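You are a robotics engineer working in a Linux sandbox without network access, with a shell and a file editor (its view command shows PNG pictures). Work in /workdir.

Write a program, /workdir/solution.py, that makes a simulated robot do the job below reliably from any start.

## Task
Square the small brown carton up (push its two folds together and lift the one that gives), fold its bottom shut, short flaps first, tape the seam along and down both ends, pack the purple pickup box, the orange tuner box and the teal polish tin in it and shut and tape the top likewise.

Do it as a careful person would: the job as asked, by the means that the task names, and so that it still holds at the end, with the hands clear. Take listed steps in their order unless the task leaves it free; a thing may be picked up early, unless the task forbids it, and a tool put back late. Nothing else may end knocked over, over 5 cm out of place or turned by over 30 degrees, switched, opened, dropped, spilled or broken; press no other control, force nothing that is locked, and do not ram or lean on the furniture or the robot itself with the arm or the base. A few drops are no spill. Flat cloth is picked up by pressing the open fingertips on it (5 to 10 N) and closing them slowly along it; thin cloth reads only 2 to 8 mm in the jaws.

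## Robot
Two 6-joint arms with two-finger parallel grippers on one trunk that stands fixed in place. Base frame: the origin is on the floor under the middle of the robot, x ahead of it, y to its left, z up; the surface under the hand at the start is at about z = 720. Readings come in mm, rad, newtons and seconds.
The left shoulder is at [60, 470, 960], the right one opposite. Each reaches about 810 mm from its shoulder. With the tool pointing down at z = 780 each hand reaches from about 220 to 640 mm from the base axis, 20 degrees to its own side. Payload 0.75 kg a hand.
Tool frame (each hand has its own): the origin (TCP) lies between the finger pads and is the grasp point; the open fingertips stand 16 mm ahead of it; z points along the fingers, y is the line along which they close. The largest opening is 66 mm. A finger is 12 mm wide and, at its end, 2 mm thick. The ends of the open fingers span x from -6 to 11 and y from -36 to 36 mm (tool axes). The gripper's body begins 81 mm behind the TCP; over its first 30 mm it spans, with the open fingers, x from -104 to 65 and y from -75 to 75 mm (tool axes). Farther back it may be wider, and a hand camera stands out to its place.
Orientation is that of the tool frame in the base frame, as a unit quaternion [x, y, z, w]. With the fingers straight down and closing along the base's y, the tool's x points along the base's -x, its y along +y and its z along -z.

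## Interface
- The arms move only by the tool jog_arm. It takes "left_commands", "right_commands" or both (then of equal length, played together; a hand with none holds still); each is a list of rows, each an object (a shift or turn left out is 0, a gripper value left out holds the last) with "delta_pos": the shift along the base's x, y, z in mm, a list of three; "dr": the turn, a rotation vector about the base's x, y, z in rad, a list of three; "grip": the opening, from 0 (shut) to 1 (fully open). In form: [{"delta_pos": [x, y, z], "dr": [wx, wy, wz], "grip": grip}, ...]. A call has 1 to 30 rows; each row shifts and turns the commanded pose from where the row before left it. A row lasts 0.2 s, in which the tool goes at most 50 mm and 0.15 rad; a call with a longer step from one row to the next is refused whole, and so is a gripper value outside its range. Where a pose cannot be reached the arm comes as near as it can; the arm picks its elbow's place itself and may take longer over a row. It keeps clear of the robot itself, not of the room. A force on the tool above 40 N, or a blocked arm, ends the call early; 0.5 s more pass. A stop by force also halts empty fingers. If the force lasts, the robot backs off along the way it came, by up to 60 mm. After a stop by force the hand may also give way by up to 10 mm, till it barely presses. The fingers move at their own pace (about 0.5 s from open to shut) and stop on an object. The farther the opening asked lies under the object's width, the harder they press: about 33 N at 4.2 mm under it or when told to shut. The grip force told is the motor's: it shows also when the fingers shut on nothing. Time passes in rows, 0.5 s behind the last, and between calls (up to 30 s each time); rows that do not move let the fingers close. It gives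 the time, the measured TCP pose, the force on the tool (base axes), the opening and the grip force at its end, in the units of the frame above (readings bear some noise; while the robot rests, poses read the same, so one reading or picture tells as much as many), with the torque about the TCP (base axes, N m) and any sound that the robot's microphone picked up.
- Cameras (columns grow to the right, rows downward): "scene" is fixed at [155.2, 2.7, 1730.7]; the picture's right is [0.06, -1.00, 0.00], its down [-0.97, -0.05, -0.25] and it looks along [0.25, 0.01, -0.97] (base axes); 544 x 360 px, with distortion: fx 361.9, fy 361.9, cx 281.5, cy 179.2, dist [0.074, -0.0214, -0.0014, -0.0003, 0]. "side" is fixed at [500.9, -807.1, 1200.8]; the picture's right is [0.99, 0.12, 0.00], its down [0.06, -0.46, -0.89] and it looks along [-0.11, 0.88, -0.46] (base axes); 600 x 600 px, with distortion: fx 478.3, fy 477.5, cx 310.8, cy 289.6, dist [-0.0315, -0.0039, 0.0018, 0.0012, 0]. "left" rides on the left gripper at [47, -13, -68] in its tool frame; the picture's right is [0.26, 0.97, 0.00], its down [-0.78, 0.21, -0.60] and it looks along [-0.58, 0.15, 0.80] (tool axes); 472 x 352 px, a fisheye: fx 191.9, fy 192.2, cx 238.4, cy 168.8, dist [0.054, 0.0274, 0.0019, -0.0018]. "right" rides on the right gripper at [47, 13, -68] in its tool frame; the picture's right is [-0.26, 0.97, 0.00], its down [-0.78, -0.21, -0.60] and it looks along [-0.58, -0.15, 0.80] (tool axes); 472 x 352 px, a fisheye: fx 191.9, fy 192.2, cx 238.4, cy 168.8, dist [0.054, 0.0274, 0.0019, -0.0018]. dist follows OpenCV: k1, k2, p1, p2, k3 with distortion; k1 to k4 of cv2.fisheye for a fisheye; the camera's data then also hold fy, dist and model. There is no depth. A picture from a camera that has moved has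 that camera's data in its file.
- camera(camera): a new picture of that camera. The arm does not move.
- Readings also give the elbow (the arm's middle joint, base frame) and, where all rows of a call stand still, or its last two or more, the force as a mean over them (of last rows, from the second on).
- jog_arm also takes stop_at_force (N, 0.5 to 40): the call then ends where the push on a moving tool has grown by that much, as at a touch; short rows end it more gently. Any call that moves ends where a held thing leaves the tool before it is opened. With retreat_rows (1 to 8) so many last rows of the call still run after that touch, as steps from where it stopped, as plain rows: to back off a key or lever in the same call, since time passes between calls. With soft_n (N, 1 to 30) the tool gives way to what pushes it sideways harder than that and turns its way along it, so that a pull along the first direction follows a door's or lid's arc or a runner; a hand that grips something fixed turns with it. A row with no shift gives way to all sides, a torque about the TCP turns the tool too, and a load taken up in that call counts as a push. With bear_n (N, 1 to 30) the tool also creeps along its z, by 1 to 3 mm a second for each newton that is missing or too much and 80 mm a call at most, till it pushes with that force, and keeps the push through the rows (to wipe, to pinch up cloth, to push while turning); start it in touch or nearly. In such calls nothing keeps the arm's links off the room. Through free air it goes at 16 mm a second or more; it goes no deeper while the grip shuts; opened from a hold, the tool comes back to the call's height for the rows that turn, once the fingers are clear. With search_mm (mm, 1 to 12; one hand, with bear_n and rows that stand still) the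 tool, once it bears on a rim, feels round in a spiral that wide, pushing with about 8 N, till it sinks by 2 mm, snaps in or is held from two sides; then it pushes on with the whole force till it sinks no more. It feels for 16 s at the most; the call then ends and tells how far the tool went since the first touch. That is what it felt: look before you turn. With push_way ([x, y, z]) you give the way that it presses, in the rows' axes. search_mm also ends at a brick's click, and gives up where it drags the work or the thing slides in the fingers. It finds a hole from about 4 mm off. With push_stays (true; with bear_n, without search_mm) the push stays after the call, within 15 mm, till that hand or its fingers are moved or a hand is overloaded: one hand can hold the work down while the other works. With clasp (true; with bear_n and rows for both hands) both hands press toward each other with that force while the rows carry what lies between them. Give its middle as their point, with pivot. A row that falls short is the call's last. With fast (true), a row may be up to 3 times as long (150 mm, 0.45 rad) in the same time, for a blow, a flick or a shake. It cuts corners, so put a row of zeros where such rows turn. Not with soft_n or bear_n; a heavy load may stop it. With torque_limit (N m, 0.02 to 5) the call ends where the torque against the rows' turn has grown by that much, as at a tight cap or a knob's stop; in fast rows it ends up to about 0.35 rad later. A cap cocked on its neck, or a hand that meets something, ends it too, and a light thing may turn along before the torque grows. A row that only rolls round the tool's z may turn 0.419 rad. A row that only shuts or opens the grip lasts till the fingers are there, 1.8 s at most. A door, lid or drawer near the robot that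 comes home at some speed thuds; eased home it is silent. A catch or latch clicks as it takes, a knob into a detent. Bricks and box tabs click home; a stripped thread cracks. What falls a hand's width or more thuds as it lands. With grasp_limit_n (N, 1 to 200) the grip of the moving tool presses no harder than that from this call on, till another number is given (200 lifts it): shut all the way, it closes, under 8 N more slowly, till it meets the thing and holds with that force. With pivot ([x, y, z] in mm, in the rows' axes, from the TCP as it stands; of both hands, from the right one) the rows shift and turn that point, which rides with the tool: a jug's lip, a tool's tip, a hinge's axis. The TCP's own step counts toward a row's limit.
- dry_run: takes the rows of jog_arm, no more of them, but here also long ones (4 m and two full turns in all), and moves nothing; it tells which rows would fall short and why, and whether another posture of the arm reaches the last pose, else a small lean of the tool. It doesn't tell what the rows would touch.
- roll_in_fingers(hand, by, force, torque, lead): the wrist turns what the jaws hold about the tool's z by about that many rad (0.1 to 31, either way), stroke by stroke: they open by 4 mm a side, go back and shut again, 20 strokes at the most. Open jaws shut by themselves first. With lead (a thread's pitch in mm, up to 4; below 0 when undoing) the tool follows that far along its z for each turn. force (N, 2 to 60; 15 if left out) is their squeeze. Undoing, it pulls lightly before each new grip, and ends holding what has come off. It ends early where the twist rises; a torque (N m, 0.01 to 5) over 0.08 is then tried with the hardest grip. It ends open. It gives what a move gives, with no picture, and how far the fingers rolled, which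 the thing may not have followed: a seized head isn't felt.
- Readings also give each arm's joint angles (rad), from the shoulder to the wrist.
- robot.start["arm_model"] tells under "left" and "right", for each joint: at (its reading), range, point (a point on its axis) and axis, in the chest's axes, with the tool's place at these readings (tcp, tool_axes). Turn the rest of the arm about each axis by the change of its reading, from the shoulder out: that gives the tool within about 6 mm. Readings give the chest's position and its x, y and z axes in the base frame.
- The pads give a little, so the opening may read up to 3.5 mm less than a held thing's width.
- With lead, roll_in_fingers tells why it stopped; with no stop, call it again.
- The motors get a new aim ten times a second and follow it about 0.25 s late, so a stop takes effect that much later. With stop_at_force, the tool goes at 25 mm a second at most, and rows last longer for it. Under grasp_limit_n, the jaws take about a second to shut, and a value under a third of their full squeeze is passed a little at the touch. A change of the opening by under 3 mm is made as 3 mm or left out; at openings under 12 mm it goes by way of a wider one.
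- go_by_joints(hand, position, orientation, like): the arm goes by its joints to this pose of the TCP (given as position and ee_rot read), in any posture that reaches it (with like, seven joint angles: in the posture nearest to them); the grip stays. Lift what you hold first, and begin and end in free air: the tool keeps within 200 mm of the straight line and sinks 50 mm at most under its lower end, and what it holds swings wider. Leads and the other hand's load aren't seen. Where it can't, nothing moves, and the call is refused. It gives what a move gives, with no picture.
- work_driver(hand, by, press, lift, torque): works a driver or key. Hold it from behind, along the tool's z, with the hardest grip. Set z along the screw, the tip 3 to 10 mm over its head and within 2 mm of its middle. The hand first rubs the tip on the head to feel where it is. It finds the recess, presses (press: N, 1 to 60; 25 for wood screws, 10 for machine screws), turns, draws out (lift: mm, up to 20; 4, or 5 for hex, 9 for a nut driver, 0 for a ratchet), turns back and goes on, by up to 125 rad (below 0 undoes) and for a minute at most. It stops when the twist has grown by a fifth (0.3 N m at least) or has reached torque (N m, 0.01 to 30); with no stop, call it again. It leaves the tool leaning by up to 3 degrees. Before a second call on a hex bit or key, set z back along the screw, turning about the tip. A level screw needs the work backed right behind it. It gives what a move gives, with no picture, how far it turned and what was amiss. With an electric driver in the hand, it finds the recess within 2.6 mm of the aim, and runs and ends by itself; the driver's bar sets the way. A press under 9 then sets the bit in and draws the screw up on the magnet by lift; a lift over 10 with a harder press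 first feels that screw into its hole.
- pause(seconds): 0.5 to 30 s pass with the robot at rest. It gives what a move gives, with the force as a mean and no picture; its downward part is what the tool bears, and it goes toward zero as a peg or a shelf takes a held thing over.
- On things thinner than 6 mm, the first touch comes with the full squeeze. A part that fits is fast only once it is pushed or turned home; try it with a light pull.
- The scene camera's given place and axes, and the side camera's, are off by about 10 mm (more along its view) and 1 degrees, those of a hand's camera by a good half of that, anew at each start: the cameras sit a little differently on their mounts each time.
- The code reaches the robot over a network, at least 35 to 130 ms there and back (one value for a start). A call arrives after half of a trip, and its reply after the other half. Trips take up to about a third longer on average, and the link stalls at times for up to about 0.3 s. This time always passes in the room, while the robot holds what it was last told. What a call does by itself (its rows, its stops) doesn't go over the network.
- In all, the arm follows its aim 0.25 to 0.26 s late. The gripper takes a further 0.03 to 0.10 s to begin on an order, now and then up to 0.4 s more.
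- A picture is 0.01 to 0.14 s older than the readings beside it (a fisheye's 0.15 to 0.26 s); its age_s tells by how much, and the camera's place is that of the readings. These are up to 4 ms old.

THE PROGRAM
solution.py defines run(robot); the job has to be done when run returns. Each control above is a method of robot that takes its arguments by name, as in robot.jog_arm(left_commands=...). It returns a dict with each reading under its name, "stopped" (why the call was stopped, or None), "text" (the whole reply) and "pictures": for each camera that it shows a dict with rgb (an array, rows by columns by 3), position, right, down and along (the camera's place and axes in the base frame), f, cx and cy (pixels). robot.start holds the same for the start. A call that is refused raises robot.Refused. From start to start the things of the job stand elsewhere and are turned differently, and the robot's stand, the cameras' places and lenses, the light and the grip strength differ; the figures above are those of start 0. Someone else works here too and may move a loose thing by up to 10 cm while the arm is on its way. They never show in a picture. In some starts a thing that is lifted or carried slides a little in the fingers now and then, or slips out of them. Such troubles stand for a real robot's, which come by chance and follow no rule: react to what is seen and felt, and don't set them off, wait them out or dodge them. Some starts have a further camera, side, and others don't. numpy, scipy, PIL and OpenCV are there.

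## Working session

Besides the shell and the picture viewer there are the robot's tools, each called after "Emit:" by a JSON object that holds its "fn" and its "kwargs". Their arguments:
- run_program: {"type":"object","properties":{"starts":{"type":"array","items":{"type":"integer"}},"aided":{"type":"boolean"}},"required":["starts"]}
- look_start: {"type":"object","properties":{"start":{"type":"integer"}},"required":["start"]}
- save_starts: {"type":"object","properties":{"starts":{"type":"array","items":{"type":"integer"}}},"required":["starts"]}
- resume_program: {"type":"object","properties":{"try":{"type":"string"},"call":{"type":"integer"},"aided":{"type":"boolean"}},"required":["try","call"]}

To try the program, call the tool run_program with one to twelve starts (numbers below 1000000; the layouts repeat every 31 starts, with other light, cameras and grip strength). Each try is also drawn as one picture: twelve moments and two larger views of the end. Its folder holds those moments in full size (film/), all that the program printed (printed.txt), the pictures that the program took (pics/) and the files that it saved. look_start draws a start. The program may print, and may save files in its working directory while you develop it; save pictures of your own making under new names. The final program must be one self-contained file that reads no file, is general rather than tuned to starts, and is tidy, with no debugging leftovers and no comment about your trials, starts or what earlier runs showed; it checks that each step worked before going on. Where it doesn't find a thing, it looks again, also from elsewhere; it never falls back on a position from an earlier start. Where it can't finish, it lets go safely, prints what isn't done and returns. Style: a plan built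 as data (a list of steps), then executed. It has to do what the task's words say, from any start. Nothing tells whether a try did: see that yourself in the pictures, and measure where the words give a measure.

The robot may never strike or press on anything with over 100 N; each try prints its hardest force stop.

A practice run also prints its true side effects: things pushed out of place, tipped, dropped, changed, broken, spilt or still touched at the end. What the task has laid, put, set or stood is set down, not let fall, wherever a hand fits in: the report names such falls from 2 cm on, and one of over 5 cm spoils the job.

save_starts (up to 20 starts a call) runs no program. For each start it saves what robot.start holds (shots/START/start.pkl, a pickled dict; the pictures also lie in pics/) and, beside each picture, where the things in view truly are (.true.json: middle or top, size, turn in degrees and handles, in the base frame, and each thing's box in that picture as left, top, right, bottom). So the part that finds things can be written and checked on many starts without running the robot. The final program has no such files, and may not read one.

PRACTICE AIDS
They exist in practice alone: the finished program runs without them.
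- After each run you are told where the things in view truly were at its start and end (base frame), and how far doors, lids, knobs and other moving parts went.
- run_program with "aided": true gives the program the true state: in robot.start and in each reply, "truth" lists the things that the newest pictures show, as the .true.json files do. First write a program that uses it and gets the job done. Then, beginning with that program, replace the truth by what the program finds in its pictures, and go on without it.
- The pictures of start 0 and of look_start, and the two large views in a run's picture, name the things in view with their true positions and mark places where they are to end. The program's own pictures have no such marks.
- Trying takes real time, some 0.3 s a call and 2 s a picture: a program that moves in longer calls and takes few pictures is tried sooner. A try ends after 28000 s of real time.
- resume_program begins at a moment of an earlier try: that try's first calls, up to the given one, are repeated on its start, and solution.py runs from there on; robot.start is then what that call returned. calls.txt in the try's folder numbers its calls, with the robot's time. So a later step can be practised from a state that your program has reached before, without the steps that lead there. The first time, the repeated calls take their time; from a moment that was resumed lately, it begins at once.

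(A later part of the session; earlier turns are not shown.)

View /workdir/view/a.png

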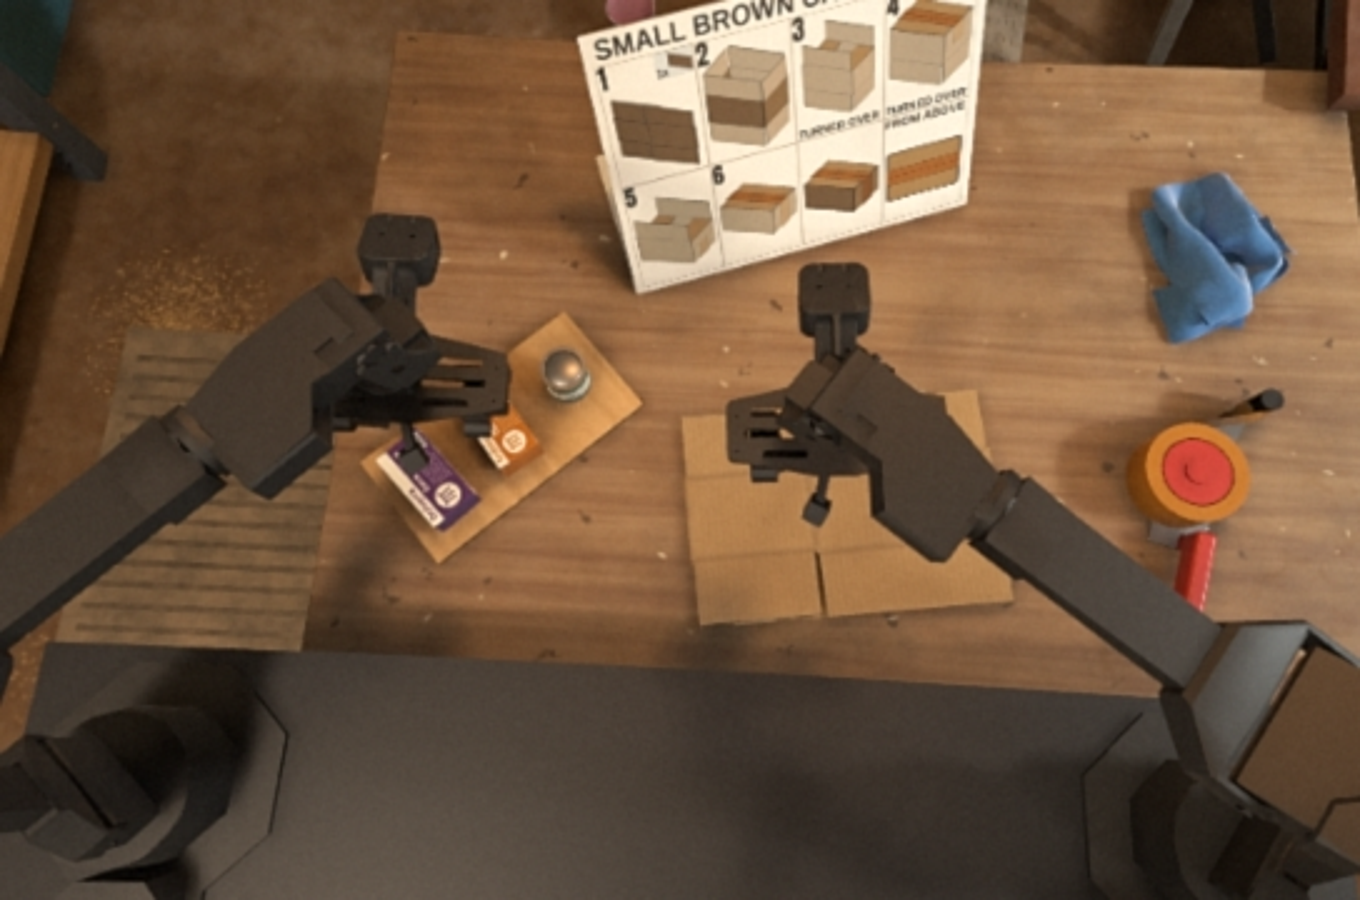

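View /workdir/view/b.png

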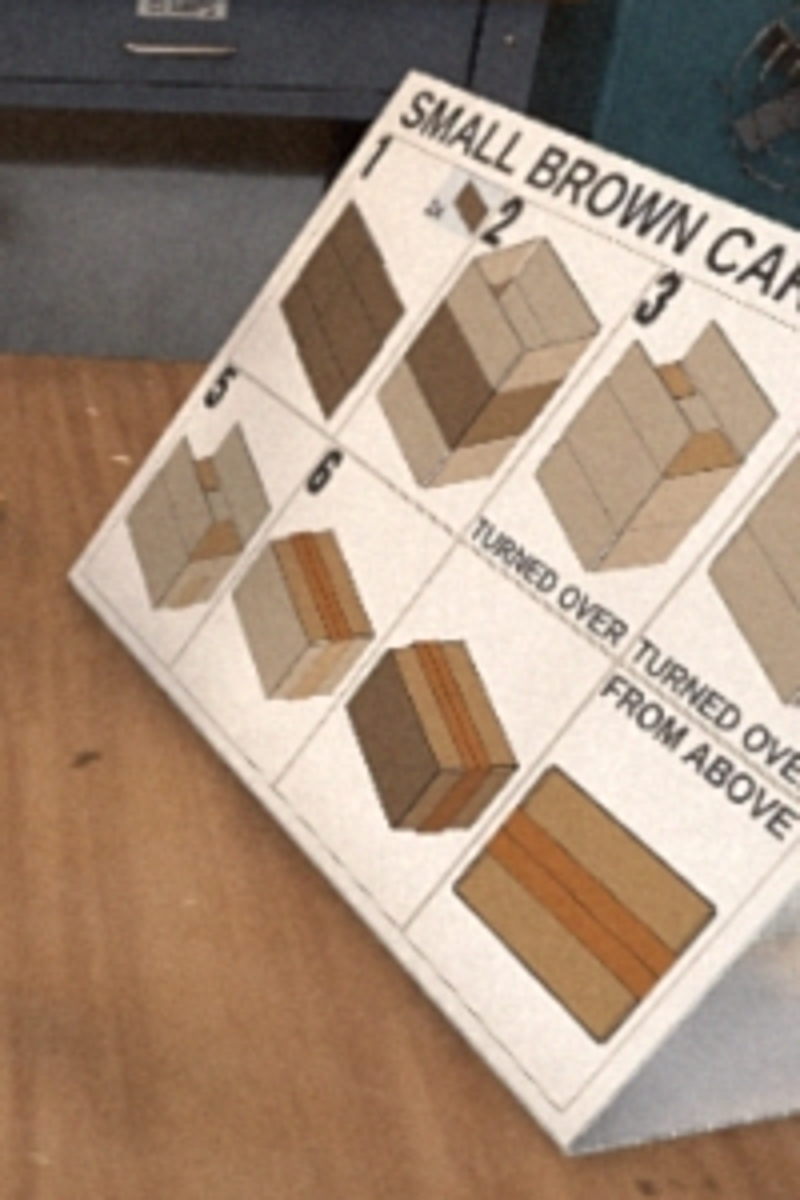

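```bash
cd /workdir; python3 - <<'E'
import json,os
for s in range(31):
    t={}
    for c in ['scene','side','left','right']:
        p=f'shots/{s}/pics/000_{c}.true.json'
        if not os.path.exists(p): print('no',c); continue
        for th in json.load(open(p))['things']:
            t[th['name']]=th
    print(s)
    for k,v in t.items():
        if 'flap' in k or ('wall' in k and 'back' not in k): continue
        print('    ',k,v.get('centre',v.get('top')),v.get('size'),v.get('yaw'),v.get('now',''))
E
python3 - <<'E'
from PIL import Image
for k in range(2):
    W=Image.new('RGB',(544*4,360*4))
    for i in range(16):
        s=k*16+i
        if s>30: break
        W.paste(Image.open(f'/workdir/shots/{s}/pics/000_scene.png'),(544*(i%4),360*(i//4)))
    W.save(f'/workdir/view/m{k}.png')
E
```

```text
0
     small brown carton [357.0, -93.0, 722.0] [210.0, 101.0, 4.0] -82.0 
     purple pickup box [366.0, 298.0, 749.0] [100.0, 55.0, 40.0] 46.0 
     small brown carton inside [313.0, -99.0, 793.0] [198.0, 128.0] -82.0 
     orange tuner box [431.0, 228.0, 751.0] [95.0, 50.0, 45.0] 39.0 
     teal polish tin [496.0, 158.0, 754.0] [52.0, 52.0, 50.0] 43.0 
     order board [431.0, 228.0, 724.0] [150.0, 290.0, 9.0] 43.0 
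     small brown carton back wall [377.0, -231.0, 731.0] None None 178.0
1
     purple pickup box [311.0, 111.0, 749.0] [100.0, 55.0, 40.0] -176.0 
     small brown carton inside [408.0, -92.0, 794.0] [198.0, 128.0] -93.0 
     orange tuner box [309.0, 206.0, 751.0] [95.0, 50.0, 45.0] 177.0 
     teal polish tin [307.0, 301.0, 754.0] [52.0, 52.0, 50.0] -179.0 
     order board [309.0, 206.0, 724.0] [150.0, 290.0, 9.0] -179.0 
     small brown carton back wall [445.0, -234.0, 731.0] None None 178.0
2
     purple pickup box [534.0, 310.0, 749.0] [100.0, 55.0, 40.0] 31.0 
     small brown carton inside [476.0, -122.0, 793.0] [198.0, 128.0] -134.0 
     orange tuner box [579.0, 226.0, 751.0] [95.0, 50.0, 45.0] 24.0 
     teal polish tin [624.0, 142.0, 754.0] [52.0, 52.0, 50.0] 28.0 
     order board [579.0, 226.0, 724.0] [150.0, 290.0, 9.0] 28.0 
     small brown carton back wall [412.0, -254.0, 731.0] None None 178.0
3
     purple pickup box [289.0, 46.0, 749.0] [100.0, 55.0, 40.0] 128.0 
     small brown carton inside [328.0, -181.0, 793.0] [198.0, 128.0] -89.0 
     orange tuner box [367.0, 101.0, 751.0] [95.0, 50.0, 45.0] 121.0 
     teal polish tin [444.0, 156.0, 754.0] [52.0, 52.0, 50.0] 125.0 
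     order board [367.0, 101.0, 724.0] [150.0, 290.0, 9.0] 125.0 
     small brown carton back wall [376.0, -320.0, 731.0] None None 178.0
4
     small brown carton [426.0, 6.0, 722.0] [210.0, 101.0, 4.0] -77.0 
     purple pickup box [571.0, 234.0, 749.0] [100.0, 55.0, 40.0] -83.0 
     small brown carton inside [383.0, -4.0, 793.0] [198.0, 128.0] -77.0 
     orange tuner box [476.0, 228.0, 751.0] [95.0, 50.0, 45.0] -90.0 
     teal polish tin [381.0, 221.0, 754.0] [52.0, 52.0, 50.0] -86.0 
     order board [476.0, 228.0, 724.0] [150.0, 290.0, 9.0] -86.0 
     small brown carton back wall [457.0, -131.0, 731.0] None None 178.0
5
     small brown carton [304.0, -135.0, 722.0] [210.0, 101.0, 4.0] -76.0 
     purple pickup box [299.0, 251.0, 749.0] [100.0, 55.0, 40.0] 19.0 
     small brown carton inside [261.0, -145.0, 793.0] [198.0, 128.0] -76.0 
     orange tuner box [326.0, 160.0, 751.0] [95.0, 50.0, 45.0] 12.0 
     teal polish tin [353.0, 69.0, 754.0] [52.0, 52.0, 50.0] 16.0 
     order board [326.0, 160.0, 724.0] [150.0, 290.0, 9.0] 16.0 
     small brown carton back wall [337.0, -271.0, 731.0] None None 178.0
6
     small brown carton [307.0, -4.0, 722.0] [210.0, 101.0, 4.0] -53.0 
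     purple pickup box [401.0, 432.0, 749.0] [100.0, 55.0, 40.0] 6.0 
     small brown carton inside [271.0, -31.0, 793.0] [198.0, 128.0] -53.0 
     orange tuner box [406.0, 337.0, 751.0] [95.0, 50.0, 45.0] -1.0 
     teal polish tin [411.0, 242.0, 754.0] [52.0, 52.0, 50.0] 3.0 
     order board [406.0, 337.0, 724.0] [150.0, 290.0, 9.0] 3.0 
     small brown carton back wall [391.0, -115.0, 731.0] None None 178.0
7
     small brown carton [420.0, -43.0, 722.0] [210.0, 101.0, 4.0] -68.0 
     purple pickup box [468.0, 285.0, 749.0] [100.0, 55.0, 40.0] 61.0 
     small brown carton inside [378.0, -60.0, 793.0] [198.0, 128.0] -68.0 
     orange tuner box [549.0, 235.0, 751.0] [95.0, 50.0, 45.0] 54.0 
     teal polish tin [629.0, 185.0, 754.0] [52.0, 52.0, 50.0] 58.0 
     small brown carton back wall [472.0, -173.0, 731.0] None None 178.0
     order board [549.0, 235.0, 724.0] [150.0, 290.0, 9.0] 58.0 
8
     small brown carton [357.0, -88.0, 722.0] [210.0, 101.0, 4.0] -96.0 
     purple pickup box [477.0, 131.0, 749.0] [100.0, 55.0, 40.0] -122.0 
     small brown carton inside [313.0, -84.0, 793.0] [198.0, 128.0] -96.0 
     orange tuner box [399.0, 186.0, 751.0] [95.0, 50.0, 45.0] -129.0 
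     teal polish tin [322.0, 241.0, 754.0] [52.0, 52.0, 50.0] -125.0 
     order board [399.0, 186.0, 724.0] [150.0, 290.0, 9.0] -125.0 
     small brown carton back wall [342.0, -227.0, 731.0] None None 178.0
9
     small brown carton [366.0, -120.0, 722.0] [210.0, 101.0, 4.0] -85.0 
     purple pickup box [492.0, 91.0, 749.0] [100.0, 55.0, 40.0] -171.0 
     small brown carton inside [321.0, -124.0, 793.0] [198.0, 128.0] -85.0 
     orange tuner box [482.0, 185.0, 751.0] [95.0, 50.0, 45.0] -178.0 
     teal polish tin [473.0, 280.0, 754.0] [52.0, 52.0, 50.0] -174.0 
     small brown carton back wall [377.0, -260.0, 731.0] None None 178.0
     order board [482.0, 185.0, 724.0] [150.0, 290.0, 9.0] -174.0 
     carton leaflet [693.0, -260.0, 853.0] [420.0, 193.0, 265.0] -103.0 
     red tape gun [359.0, -492.0, 749.0] [307.0, 125.0, 58.0] -5.0 
10
     purple pickup box [549.0, 118.0, 749.0] [100.0, 55.0, 40.0] -113.0 
     small brown carton inside [356.0, -102.0, 793.0] [198.0, 128.0] -119.0 
     orange tuner box [464.0, 160.0, 751.0] [95.0, 50.0, 45.0] -120.0 
     teal polish tin [379.0, 202.0, 754.0] [52.0, 52.0, 50.0] -116.0 
     small brown carton back wall [328.0, -246.0, 731.0] None None 178.0
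     order board [464.0, 160.0, 724.0] [150.0, 290.0, 9.0] -116.0 
     red tape gun [433.0, -453.0, 749.0] [307.0, 125.0, 58.0] -25.0 
11
     small brown carton [376.0, -41.0, 722.0] [210.0, 101.0, 4.0] -98.0 
     purple pickup box [335.0, 240.0, 749.0] [100.0, 55.0, 40.0] 86.0 
     small brown carton inside [332.0, -35.0, 793.0] [198.0, 128.0] -98.0 
     orange tuner box [429.0, 228.0, 751.0] [95.0, 50.0, 45.0] 79.0 
     teal polish tin [524.0, 216.0, 754.0] [52.0, 52.0, 50.0] 83.0 
     small brown carton back wall [357.0, -180.0, 731.0] None None 178.0
     order board [429.0, 228.0, 724.0] [150.0, 290.0, 9.0] 83.0 
     red tape gun [382.0, -454.0, 749.0] [307.0, 125.0, 58.0] 21.0 
     carton leaflet [743.0, -69.0, 853.0] [420.0, 193.0, 265.0] -96.0 
12
     small brown carton [362.0, -113.0, 722.0] [210.0, 101.0, 4.0] -62.0 
     purple pickup box [330.0, 100.0, 749.0] [100.0, 55.0, 40.0] -169.0 
     small brown carton inside [322.0, -134.0, 793.0] [198.0, 128.0] -62.0 
     orange tuner box [316.0, 194.0, 751.0] [95.0, 50.0, 45.0] -176.0 
     teal polish tin [302.0, 288.0, 754.0] [52.0, 52.0, 50.0] -172.0 
     order board [316.0, 194.0, 724.0] [150.0, 290.0, 9.0] -172.0 
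     small brown carton back wall [427.0, -237.0, 731.0] None None 178.0
13
     small brown carton [439.0, -159.0, 722.0] [210.0, 101.0, 4.0] -103.0 
     purple pickup box [379.0, 175.0, 749.0] [100.0, 55.0, 40.0] 77.0 
     small brown carton inside [395.0, -150.0, 793.0] [198.0, 128.0] -103.0 
     orange tuner box [470.0, 148.0, 751.0] [95.0, 50.0, 45.0] 70.0 
     teal polish tin [561.0, 122.0, 754.0] [52.0, 52.0, 50.0] 74.0 
     order board [470.0, 148.0, 724.0] [150.0, 290.0, 9.0] 74.0 
     small brown carton back wall [408.0, -296.0, 731.0] None None 178.0
14
     small brown carton [405.0, -157.0, 722.0] [210.0, 101.0, 4.0] -95.0 
     purple pickup box [416.0, 273.0, 749.0] [100.0, 55.0, 40.0] 17.0 
     small brown carton inside [360.0, -153.0, 793.0] [198.0, 128.0] -95.0 
     orange tuner box [440.0, 181.0, 751.0] [95.0, 50.0, 45.0] 10.0 
     teal polish tin [463.0, 89.0, 754.0] [52.0, 52.0, 50.0] 14.0 
     small brown carton back wall [393.0, -296.0, 731.0] None None 178.0
     order board [440.0, 181.0, 724.0] [150.0, 290.0, 9.0] 14.0 
15
     small brown carton [313.0, -117.0, 722.0] [210.0, 101.0, 4.0] -87.0 
     purple pickup box [484.0, 107.0, 749.0] [100.0, 55.0, 40.0] -167.0 
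     small brown carton inside [268.0, -119.0, 793.0] [198.0, 128.0] -87.0 
     orange tuner box [468.0, 201.0, 751.0] [95.0, 50.0, 45.0] -174.0 
     teal polish tin [452.0, 295.0, 754.0] [52.0, 52.0, 50.0] -170.0 
     small brown carton back wall [321.0, -256.0, 731.0] None None 178.0
     order board [468.0, 201.0, 724.0] [150.0, 290.0, 9.0] -170.0 
16
     small brown carton [460.0, -22.0, 722.0] [210.0, 101.0, 4.0] -107.0 
     purple pickup box [445.0, 209.0, 749.0] [100.0, 55.0, 40.0] 95.0 
     small brown carton inside [417.0, -9.0, 793.0] [198.0, 128.0] -107.0 
     orange tuner box [540.0, 212.0, 751.0] [95.0, 50.0, 45.0] 88.0 
     teal polish tin [635.0, 215.0, 754.0] [52.0, 52.0, 50.0] 92.0 
     small brown carton back wall [419.0, -156.0, 731.0] None None 178.0
     order board [540.0, 212.0, 724.0] [150.0, 290.0, 9.0] 92.0 
     red tape gun [394.0, -403.0, 749.0] [307.0, 125.0, 58.0] 11.0 
17
     small brown carton [397.0, -205.0, 722.0] [210.0, 101.0, 4.0] 129.0 
     purple pickup box [298.0, 127.0, 749.0] [100.0, 55.0, 40.0] 118.0 
     small brown carton inside [432.0, -177.0, 793.0] [198.0, 128.0] 129.0 
     orange tuner box [385.0, 166.0, 751.0] [95.0, 50.0, 45.0] 111.0 
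     teal polish tin [471.0, 206.0, 754.0] [52.0, 52.0, 50.0] 115.0 
     small brown carton back wall [308.0, -97.0, 731.0] None None 178.0
     order board [385.0, 166.0, 724.0] [150.0, 290.0, 9.0] 115.0 
     carton leaflet [700.0, -121.0, 853.0] [420.0, 193.0, 265.0] -99.0 
18
     small brown carton [448.0, -109.0, 722.0] [210.0, 101.0, 4.0] -104.0 
     purple pickup box [551.0, 174.0, 749.0] [100.0, 55.0, 40.0] -96.0 
     small brown carton inside [405.0, -98.0, 793.0] [198.0, 128.0] -104.0 
     orange tuner box [457.0, 189.0, 751.0] [95.0, 50.0, 45.0] -103.0 
     teal polish tin [363.0, 205.0, 754.0] [52.0, 52.0, 50.0] -99.0 
     small brown carton back wall [413.0, -245.0, 731.0] None None 178.0
     order board [457.0, 189.0, 724.0] [150.0, 290.0, 9.0] -99.0 
     red tape gun [447.0, -504.0, 749.0] [307.0, 125.0, 58.0] -7.0 
19
     small brown carton [410.0, -25.0, 722.0] [210.0, 101.0, 4.0] -90.0 
     purple pickup box [392.0, 341.0, 749.0] [100.0, 55.0, 40.0] 32.0 
     small brown carton inside [365.0, -25.0, 793.0] [198.0, 128.0] -90.0 
     orange tuner box [437.0, 258.0, 751.0] [95.0, 50.0, 45.0] 25.0 
     teal polish tin [482.0, 175.0, 754.0] [52.0, 52.0, 50.0] 29.0 
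     small brown carton back wall [410.0, -165.0, 731.0] None None 178.0
     order board [437.0, 258.0, 724.0] [150.0, 290.0, 9.0] 29.0 
     red tape gun [401.0, -400.0, 749.0] [307.0, 125.0, 58.0] 0.0 
20
     small brown carton [410.0, -100.0, 722.0] [210.0, 101.0, 4.0] -107.0 
     purple pickup box [380.0, 343.0, 749.0] [100.0, 55.0, 40.0] 55.0 
     small brown carton inside [368.0, -87.0, 793.0] [198.0, 128.0] -107.0 
     orange tuner box [455.0, 284.0, 751.0] [95.0, 50.0, 45.0] 48.0 
     teal polish tin [529.0, 225.0, 754.0] [52.0, 52.0, 50.0] 52.0 
     order board [455.0, 284.0, 724.0] [150.0, 290.0, 9.0] 52.0 
     small brown carton back wall [369.0, -234.0, 731.0] None None 178.0
21
     small brown carton [484.0, -162.0, 722.0] [210.0, 101.0, 4.0] -87.0 
     purple pickup box [401.0, 253.0, 749.0] [100.0, 55.0, 40.0] 5.0 
     small brown carton inside [440.0, -164.0, 793.0] [198.0, 128.0] -87.0 
     orange tuner box [404.0, 158.0, 751.0] [95.0, 50.0, 45.0] -2.0 
     teal polish tin [406.0, 63.0, 754.0] [52.0, 52.0, 50.0] 2.0 
     small brown carton back wall [491.0, -301.0, 731.0] None None 178.0
     order board [404.0, 158.0, 724.0] [150.0, 290.0, 9.0] 2.0 
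     red tape gun [505.0, -500.0, 749.0] [307.0, 125.0, 58.0] -16.0 
     carton leaflet [827.0, -132.0, 853.0] [420.0, 193.0, 265.0] -94.0 
22
     purple pickup box [604.0, 149.0, 749.0] [100.0, 55.0, 40.0] -140.0 
     small brown carton inside [425.0, -99.0, 793.0] [198.0, 128.0] -115.0 
     orange tuner box [547.0, 225.0, 751.0] [95.0, 50.0, 45.0] -147.0 
     teal polish tin [490.0, 300.0, 754.0] [52.0, 52.0, 50.0] -143.0 
     small brown carton back wall [407.0, -244.0, 731.0] None None 178.0
     order board [547.0, 225.0, 724.0] [150.0, 290.0, 9.0] -143.0 
23
     small brown carton [413.0, -207.0, 722.0] [210.0, 101.0, 4.0] -103.0 
     purple pickup box [481.0, 12.0, 749.0] [100.0, 55.0, 40.0] -161.0 
     small brown carton inside [370.0, -198.0, 793.0] [198.0, 128.0] -103.0 
     orange tuner box [454.0, 103.0, 751.0] [95.0, 50.0, 45.0] -168.0 
     teal polish tin [427.0, 194.0, 754.0] [52.0, 52.0, 50.0] -164.0 
     order board [454.0, 103.0, 724.0] [150.0, 290.0, 9.0] -164.0 
     small brown carton back wall [382.0, -344.0, 731.0] None None 178.0
     red tape gun [371.0, -564.0, 749.0] [307.0, 125.0, 58.0] 21.0 
     carton leaflet [775.0, -148.0, 853.0] [420.0, 193.0, 265.0] -100.0 
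24
     small brown carton [387.0, -121.0, 722.0] [210.0, 101.0, 4.0] -78.0 
     purple pickup box [378.0, 148.0, 749.0] [100.0, 55.0, 40.0] 77.0 
     small brown carton inside [344.0, -130.0, 793.0] [198.0, 128.0] -78.0 
     orange tuner box [469.0, 123.0, 751.0] [95.0, 50.0, 45.0] 70.0 
     teal polish tin [560.0, 97.0, 754.0] [52.0, 52.0, 50.0] 74.0 
     order board [469.0, 123.0, 724.0] [150.0, 290.0, 9.0] 74.0 
     small brown carton back wall [417.0, -257.0, 731.0] None None 178.0
25
     small brown carton [439.0, -120.0, 722.0] [210.0, 101.0, 4.0] -58.0 
     purple pickup box [420.0, 182.0, 749.0] [100.0, 55.0, 40.0] 122.0 
     small brown carton inside [401.0, -143.0, 793.0] [198.0, 128.0] -58.0 
     orange tuner box [503.0, 229.0, 751.0] [95.0, 50.0, 45.0] 115.0 
     teal polish tin [586.0, 275.0, 754.0] [52.0, 52.0, 50.0] 119.0 
     order board [503.0, 229.0, 724.0] [150.0, 290.0, 9.0] 119.0 
     small brown carton back wall [512.0, -239.0, 731.0] None None 178.0
26
     small brown carton [327.0, -172.0, 722.0] [210.0, 101.0, 4.0] -69.0 
     purple pickup box [476.0, 259.0, 749.0] [100.0, 55.0, 40.0] -19.0 
     small brown carton inside [285.0, -188.0, 793.0] [198.0, 128.0] -69.0 
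     orange tuner box [440.0, 171.0, 751.0] [95.0, 50.0, 45.0] -26.0 
     teal polish tin [404.0, 83.0, 754.0] [52.0, 52.0, 50.0] -22.0 
     small brown carton back wall [377.0, -302.0, 731.0] None None 178.0
     order board [440.0, 171.0, 724.0] [150.0, 290.0, 9.0] -22.0 
     red tape gun [347.0, -520.0, 749.0] [307.0, 125.0, 58.0] 7.0 
27
     small brown carton [401.0, -125.0, 722.0] [210.0, 101.0, 4.0] -102.0 
     purple pickup box [515.0, 130.0, 749.0] [100.0, 55.0, 40.0] 154.0 
     small brown carton inside [357.0, -116.0, 793.0] [198.0, 128.0] -102.0 
     orange tuner box [561.0, 213.0, 751.0] [95.0, 50.0, 45.0] 147.0 
     teal polish tin [607.0, 296.0, 754.0] [52.0, 52.0, 50.0] 151.0 
     small brown carton back wall [373.0, -262.0, 731.0] None None 178.0
28
     small brown carton [358.0, -152.0, 722.0] [210.0, 101.0, 4.0] -98.0 
     purple pickup box [338.0, 170.0, 749.0] [100.0, 55.0, 40.0] 66.0 
     small brown carton inside [314.0, -146.0, 793.0] [198.0, 128.0] -98.0 
     orange tuner box [423.0, 127.0, 751.0] [95.0, 50.0, 45.0] 59.0 
     teal polish tin [508.0, 84.0, 754.0] [52.0, 52.0, 50.0] 63.0 
     order board [423.0, 127.0, 724.0] [150.0, 290.0, 9.0] 63.0 
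     small brown carton back wall [339.0, -290.0, 731.0] None None 178.0
29
     small brown carton [455.0, -107.0, 722.0] [210.0, 101.0, 4.0] -79.0 
     purple pickup box [568.0, 150.0, 749.0] [100.0, 55.0, 40.0] -90.0 
     small brown carton inside [412.0, -115.0, 793.0] [198.0, 128.0] -79.0 
     orange tuner box [473.0, 154.0, 751.0] [95.0, 50.0, 45.0] -97.0 
     teal polish tin [378.0, 159.0, 754.0] [52.0, 52.0, 50.0] -93.0 
     order board [473.0, 154.0, 724.0] [150.0, 290.0, 9.0] -93.0 
     small brown carton back wall [481.0, -244.0, 731.0] None None 178.0
30
     small brown carton [362.0, -124.0, 722.0] [210.0, 101.0, 4.0] -121.0 
     purple pickup box [289.0, 128.0, 749.0] [100.0, 55.0, 40.0] 138.0 
     small brown carton inside [324.0, -101.0, 793.0] [198.0, 128.0] -121.0 
     orange tuner box [356.0, 195.0, 751.0] [95.0, 50.0, 45.0] 131.0 
     teal polish tin [423.0, 263.0, 754.0] [52.0, 52.0, 50.0] 135.0 
     order board [356.0, 195.0, 724.0] [150.0, 290.0, 9.0] 135.0 
     small brown carton back wall [289.0, -244.0, 731.0] None None 178.0
```

View /workdir/view/m0.png

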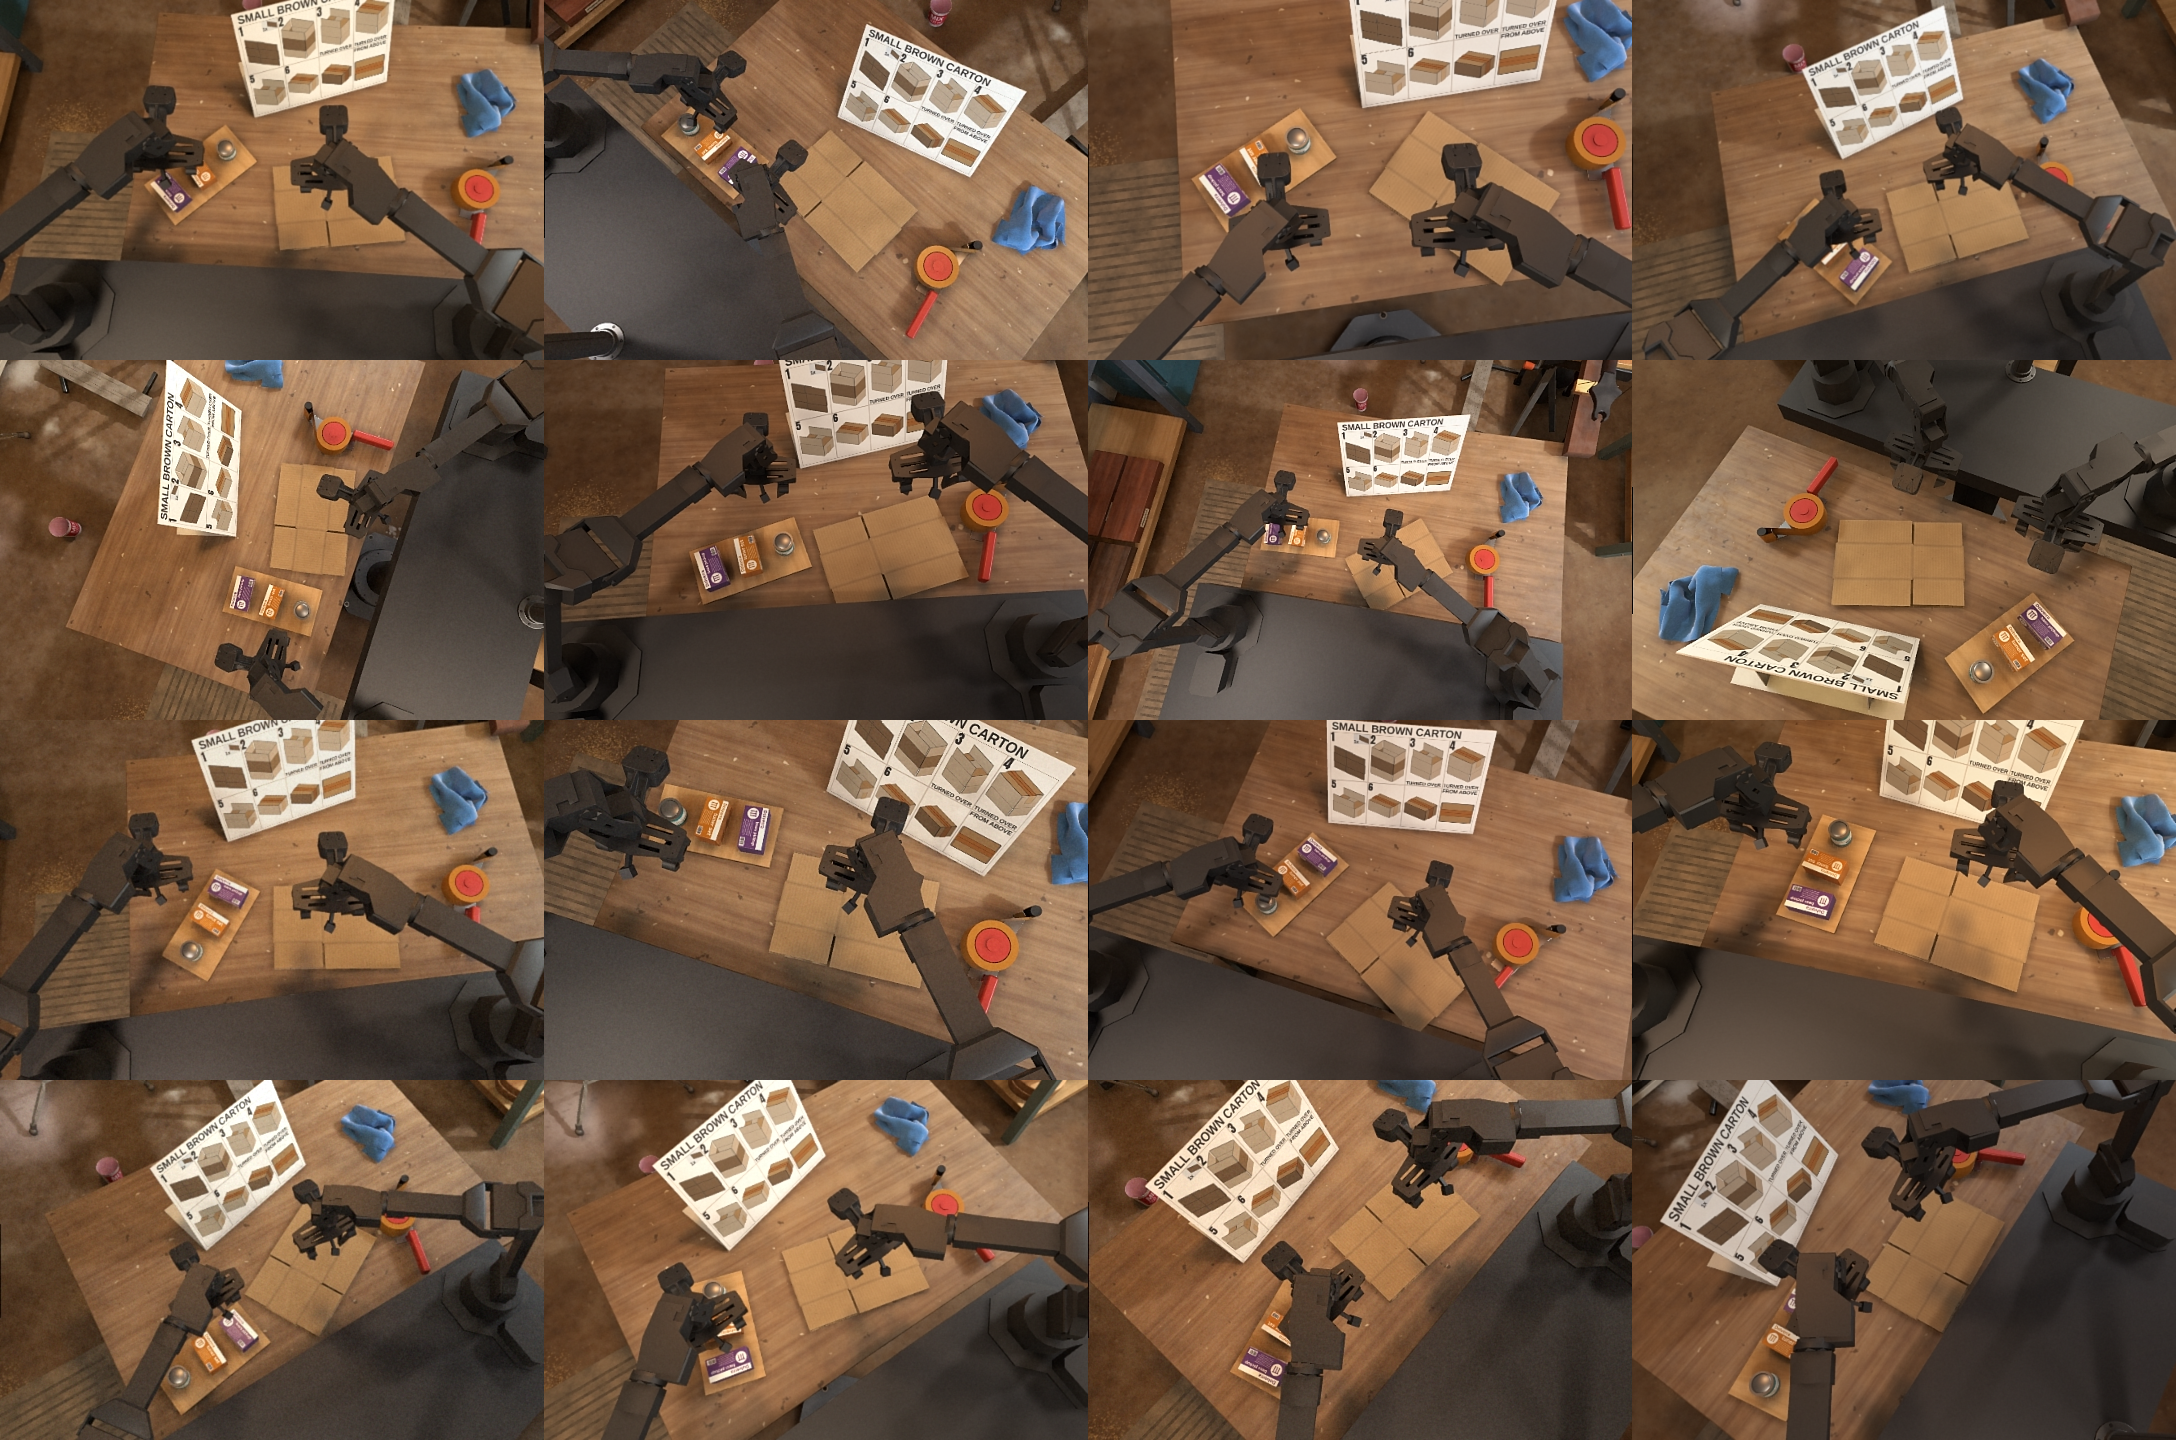

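View /workdir/view/m1.png

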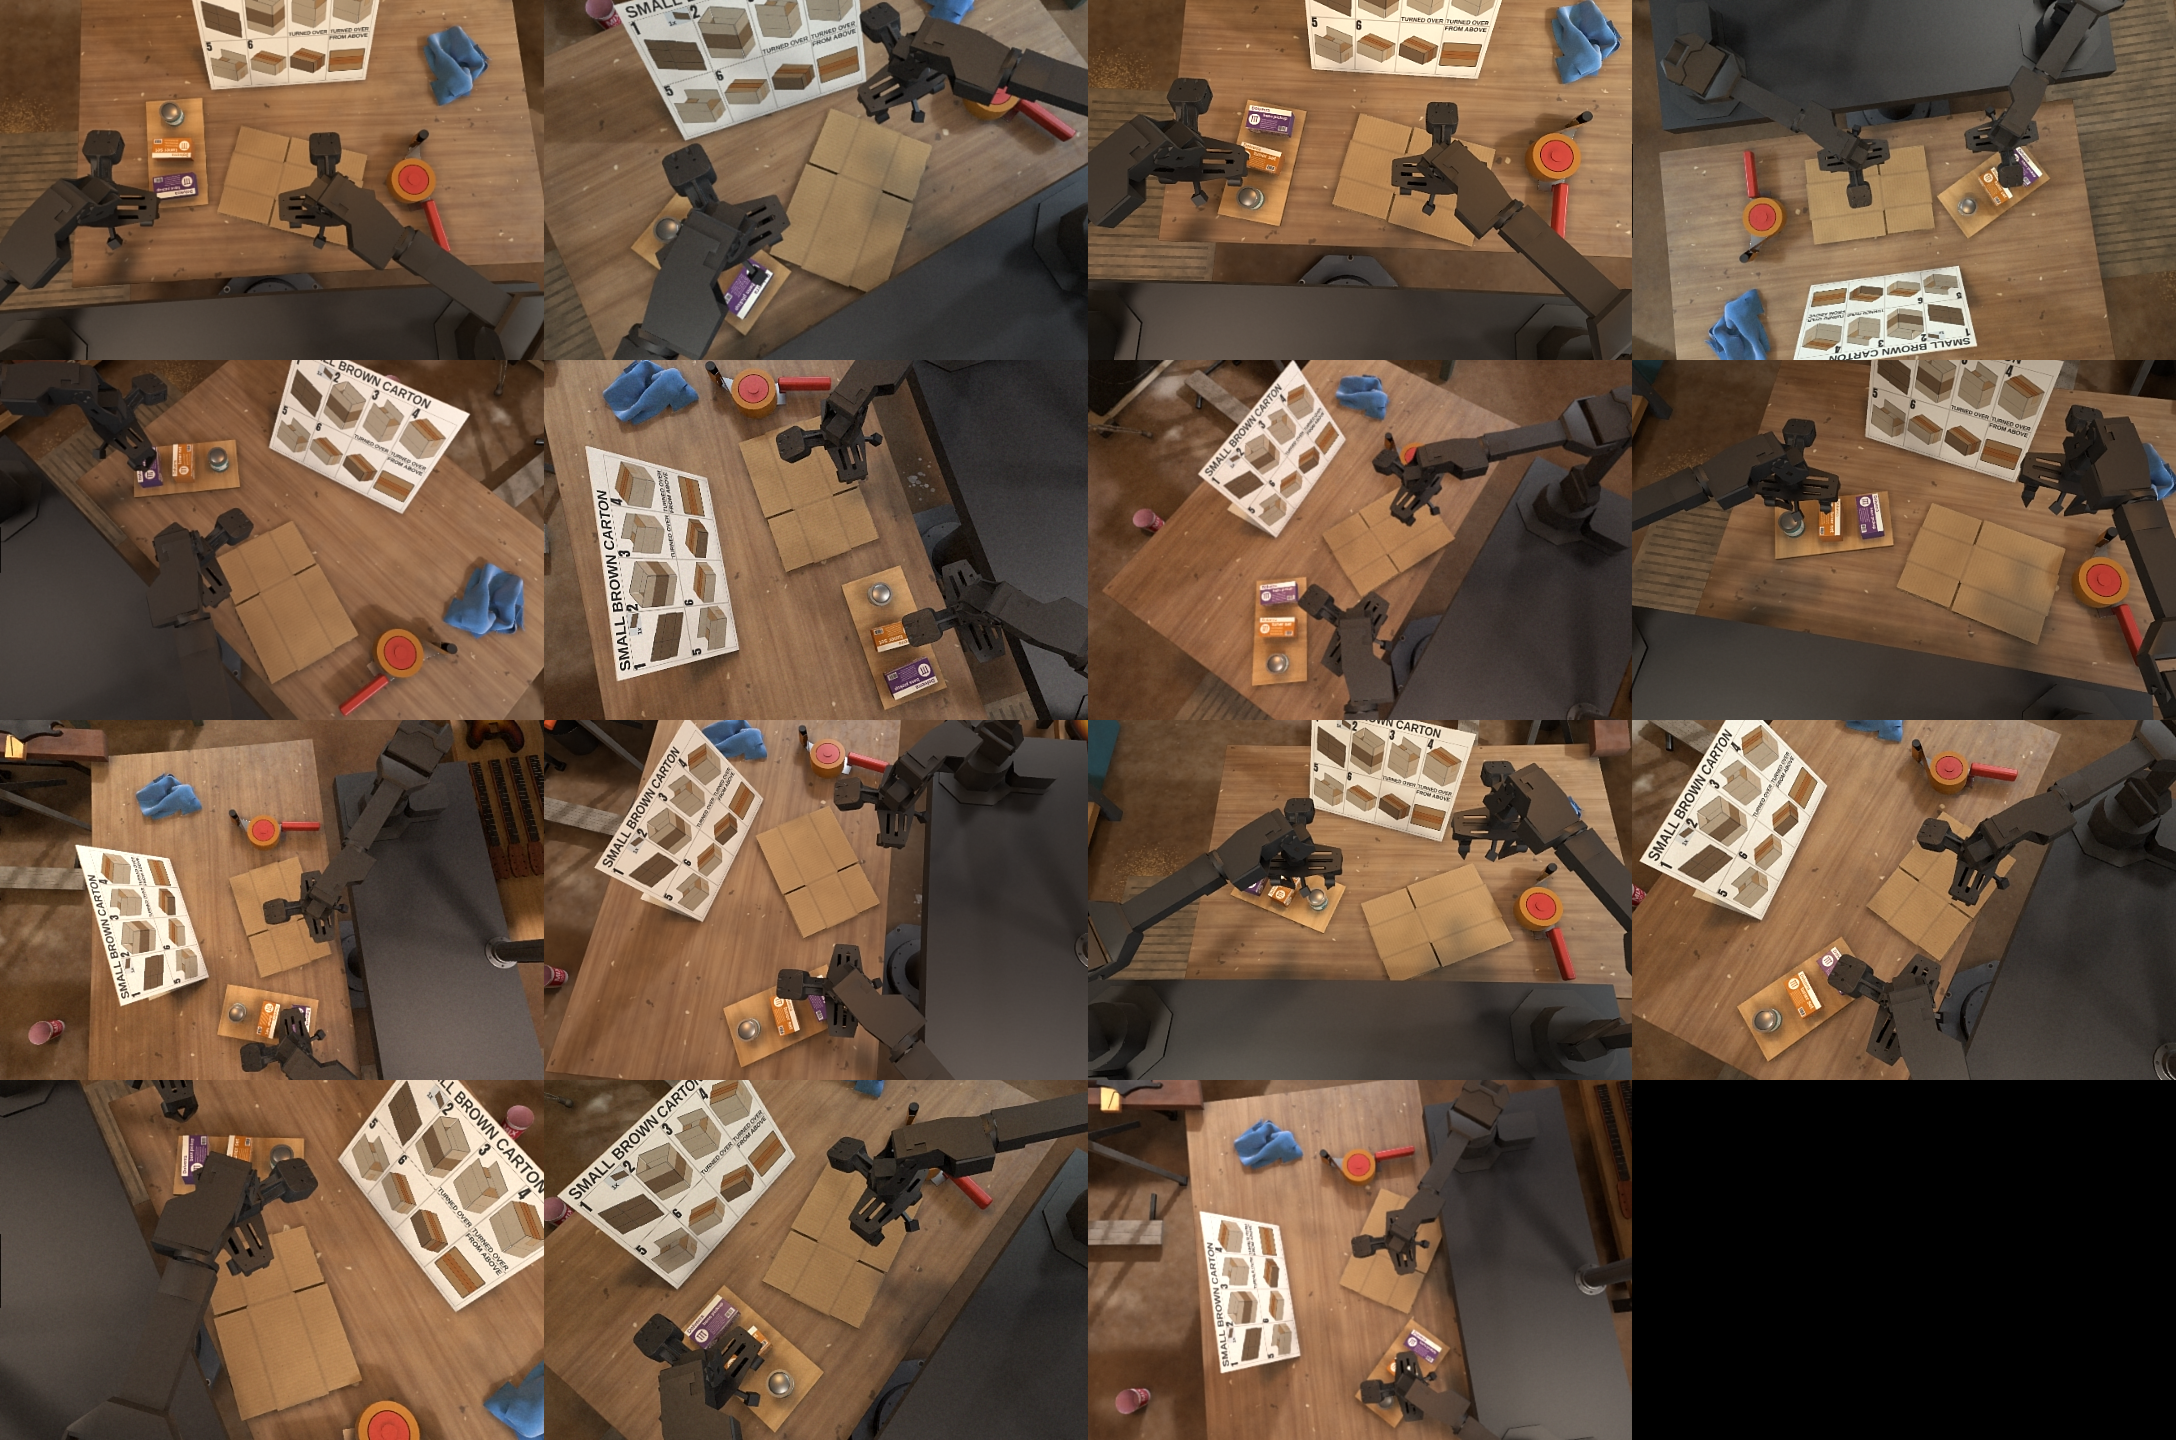

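```bash
cd /workdir; python3 - <<'E'
from PIL import Image
import json
W=Image.new('RGB',(400*5,400*3))
for i,s in enumerate([1,2,3,4,5,6,7,8,9,10,11,16,18,19,21]):
    im=Image.open(f'/workdir/shots/{s}/pics/000_side.png'); 
    W.paste(im.resize((400,int(400*im.height/im.width))),(400*(i%5),400*(i//5)))
W.save(f'/workdir/view/m0.png')
for s in range(31):
    a=json.load(open(f'shots/{s}/pics/000_scene.json')); b=json.load(open(f'shots/{s}/pics/000_side.json'))
    print(s,a['position'],a['f'],b['position'],b['f'],Image.open(f'/workdir/shots/{s}/pics/000_side.png').size)
for th in json.load(open('shots/9/pics/000_scene.true.json'))['things']+json.load(open('shots/9/pics/000_side.true.json'))['things']:
    if 'gun' in th['name']: print(th)
E
```

```text
0 [155.2, 2.7, 1730.7] 361.9 [500.9, -807.1, 1200.8] 478.3 (600, 600)
1 [165.4, -356.9, 2051.6] 478.9 [151.3, -825.9, 1060.1] 546.9 (600, 600)
2 [267.8, 27.1, 1746.4] 478.9 [364.5, -876.6, 1065.5] 596.3 (600, 600)
3 [7.3, -18.8, 2011.2] 478.9 [117.9, -1163.7, 1374.9] 796.0 (600, 600)
4 [467.5, 120.7, 1775.1] 326.4 [107.3, -1120.9, 1183.1] 748.8 (600, 600)
5 [30.3, -21.7, 1724.1] 394.3 [195.7, -894.1, 1116.3] 524.8 (600, 600)
6 [254.9, 32.5, 1760.1] 260.8 [134.7, -730.0, 1061.5] 485.3 (600, 600)
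7 [744.8, 61.0, 1715.0] 387.5 [57.3, -779.0, 1125.9] 593.6 (600, 600)
8 [176.4, 16.2, 1705.6] 346.7 [300.4, -857.6, 1015.5] 489.6 (600, 600)
9 [207.6, -183.9, 1734.4] 441.8 [341.2, 773.3, 1192.4] 742.2 (600, 600)
10 [74.4, -187.8, 1994.3] 478.9 [217.7, -1552.6, 1355.1] 796.0 (600, 600)
11 [82.5, -42.6, 1634.8] 387.6 [352.2, 735.6, 1186.6] 588.9 (600, 600)
12 [-32.9, 162.6, 2007.3] 478.9 [85.6, -797.7, 1125.0] 567.3 (600, 600)
13 [196.8, 15.0, 1674.7] 367.2 [253.8, -872.9, 1096.7] 516.4 (600, 600)
14 [205.9, 113.2, 1710.7] 389.2 [118.7, -1532.5, 1425.4] 796.0 (600, 600)
15 [128.4, 186.7, 1694.3] 399.0 [225.3, -853.6, 1033.5] 509.8 (600, 600)
16 [295.4, -34.7, 1699.0] 376.5 [83.7, 683.4, 1123.4] 633.6 (600, 600)
17 [234.8, 28.2, 1664.3] 443.4 [66.5, -733.7, 1153.7] 761.6 (600, 600)
18 [261.7, -63.1, 1689.2] 396.0 [106.7, 664.5, 1033.2] 723.2 (600, 600)
19 [482.9, 48.1, 2090.1] 478.9 [31.7, 812.5, 1080.7] 796.0 (600, 600)
20 [280.6, -251.6, 1696.8] 378.4 [77.8, -709.8, 1172.7] 631.4 (600, 600)
21 [558.9, 93.0, 1719.3] 427.3 [295.2, 743.1, 1072.2] 678.8 (600, 600)
22 [273.9, 159.5, 1741.5] 348.4 [279.5, -860.9, 1122.0] 527.5 (600, 600)
23 [122.5, -174.6, 1679.4] 401.1 [323.3, 691.0, 1070.0] 607.0 (600, 600)
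24 [407.5, -21.7, 1769.6] 321.1 [335.9, -1219.5, 1362.9] 741.5 (600, 600)
25 [402.6, 210.2, 1685.4] 353.4 [529.3, 770.1, 1054.3] 670.0 (600, 600)
26 [54.7, -76.6, 1676.1] 363.0 [347.5, 1069.4, 1244.7] 792.9 (600, 600)
27 [310.6, 160.3, 1734.5] 393.9 [221.8, -846.4, 1076.1] 479.3 (600, 600)
28 [268.5, -406.1, 1656.1] 475.8 [255.5, -858.7, 1198.0] 510.9 (600, 600)
29 [272.3, 141.5, 1644.7] 428.2 [53.7, -768.5, 1044.0] 788.8 (600, 600)
30 [443.5, 70.8, 2064.8] 428.3 [115.4, -797.7, 1120.7] 563.6 (600, 600)
{'name': 'red tape gun', 'centre': [359.0, -492.0, 749.0], 'size': [307.0, 125.0, 58.0], 'yaw': -5.0, 'tilt': 0, 'foot_top_z': [720.0, 778.0], 'handles': [[264.0, -501.0, 749.0]], 'box': [416, 185, 499, 295]}
{'name': 'red tape gun', 'centre': [359.0, -492.0, 749.0], 'size': [307.0, 125.0, 58.0], 'yaw': -5.0, 'tilt': 0, 'foot_top_z': [720.0, 778.0], 'handles': [[264.0, -501.0, 749.0]], 'box': [228, 182, 392, 233]}
```

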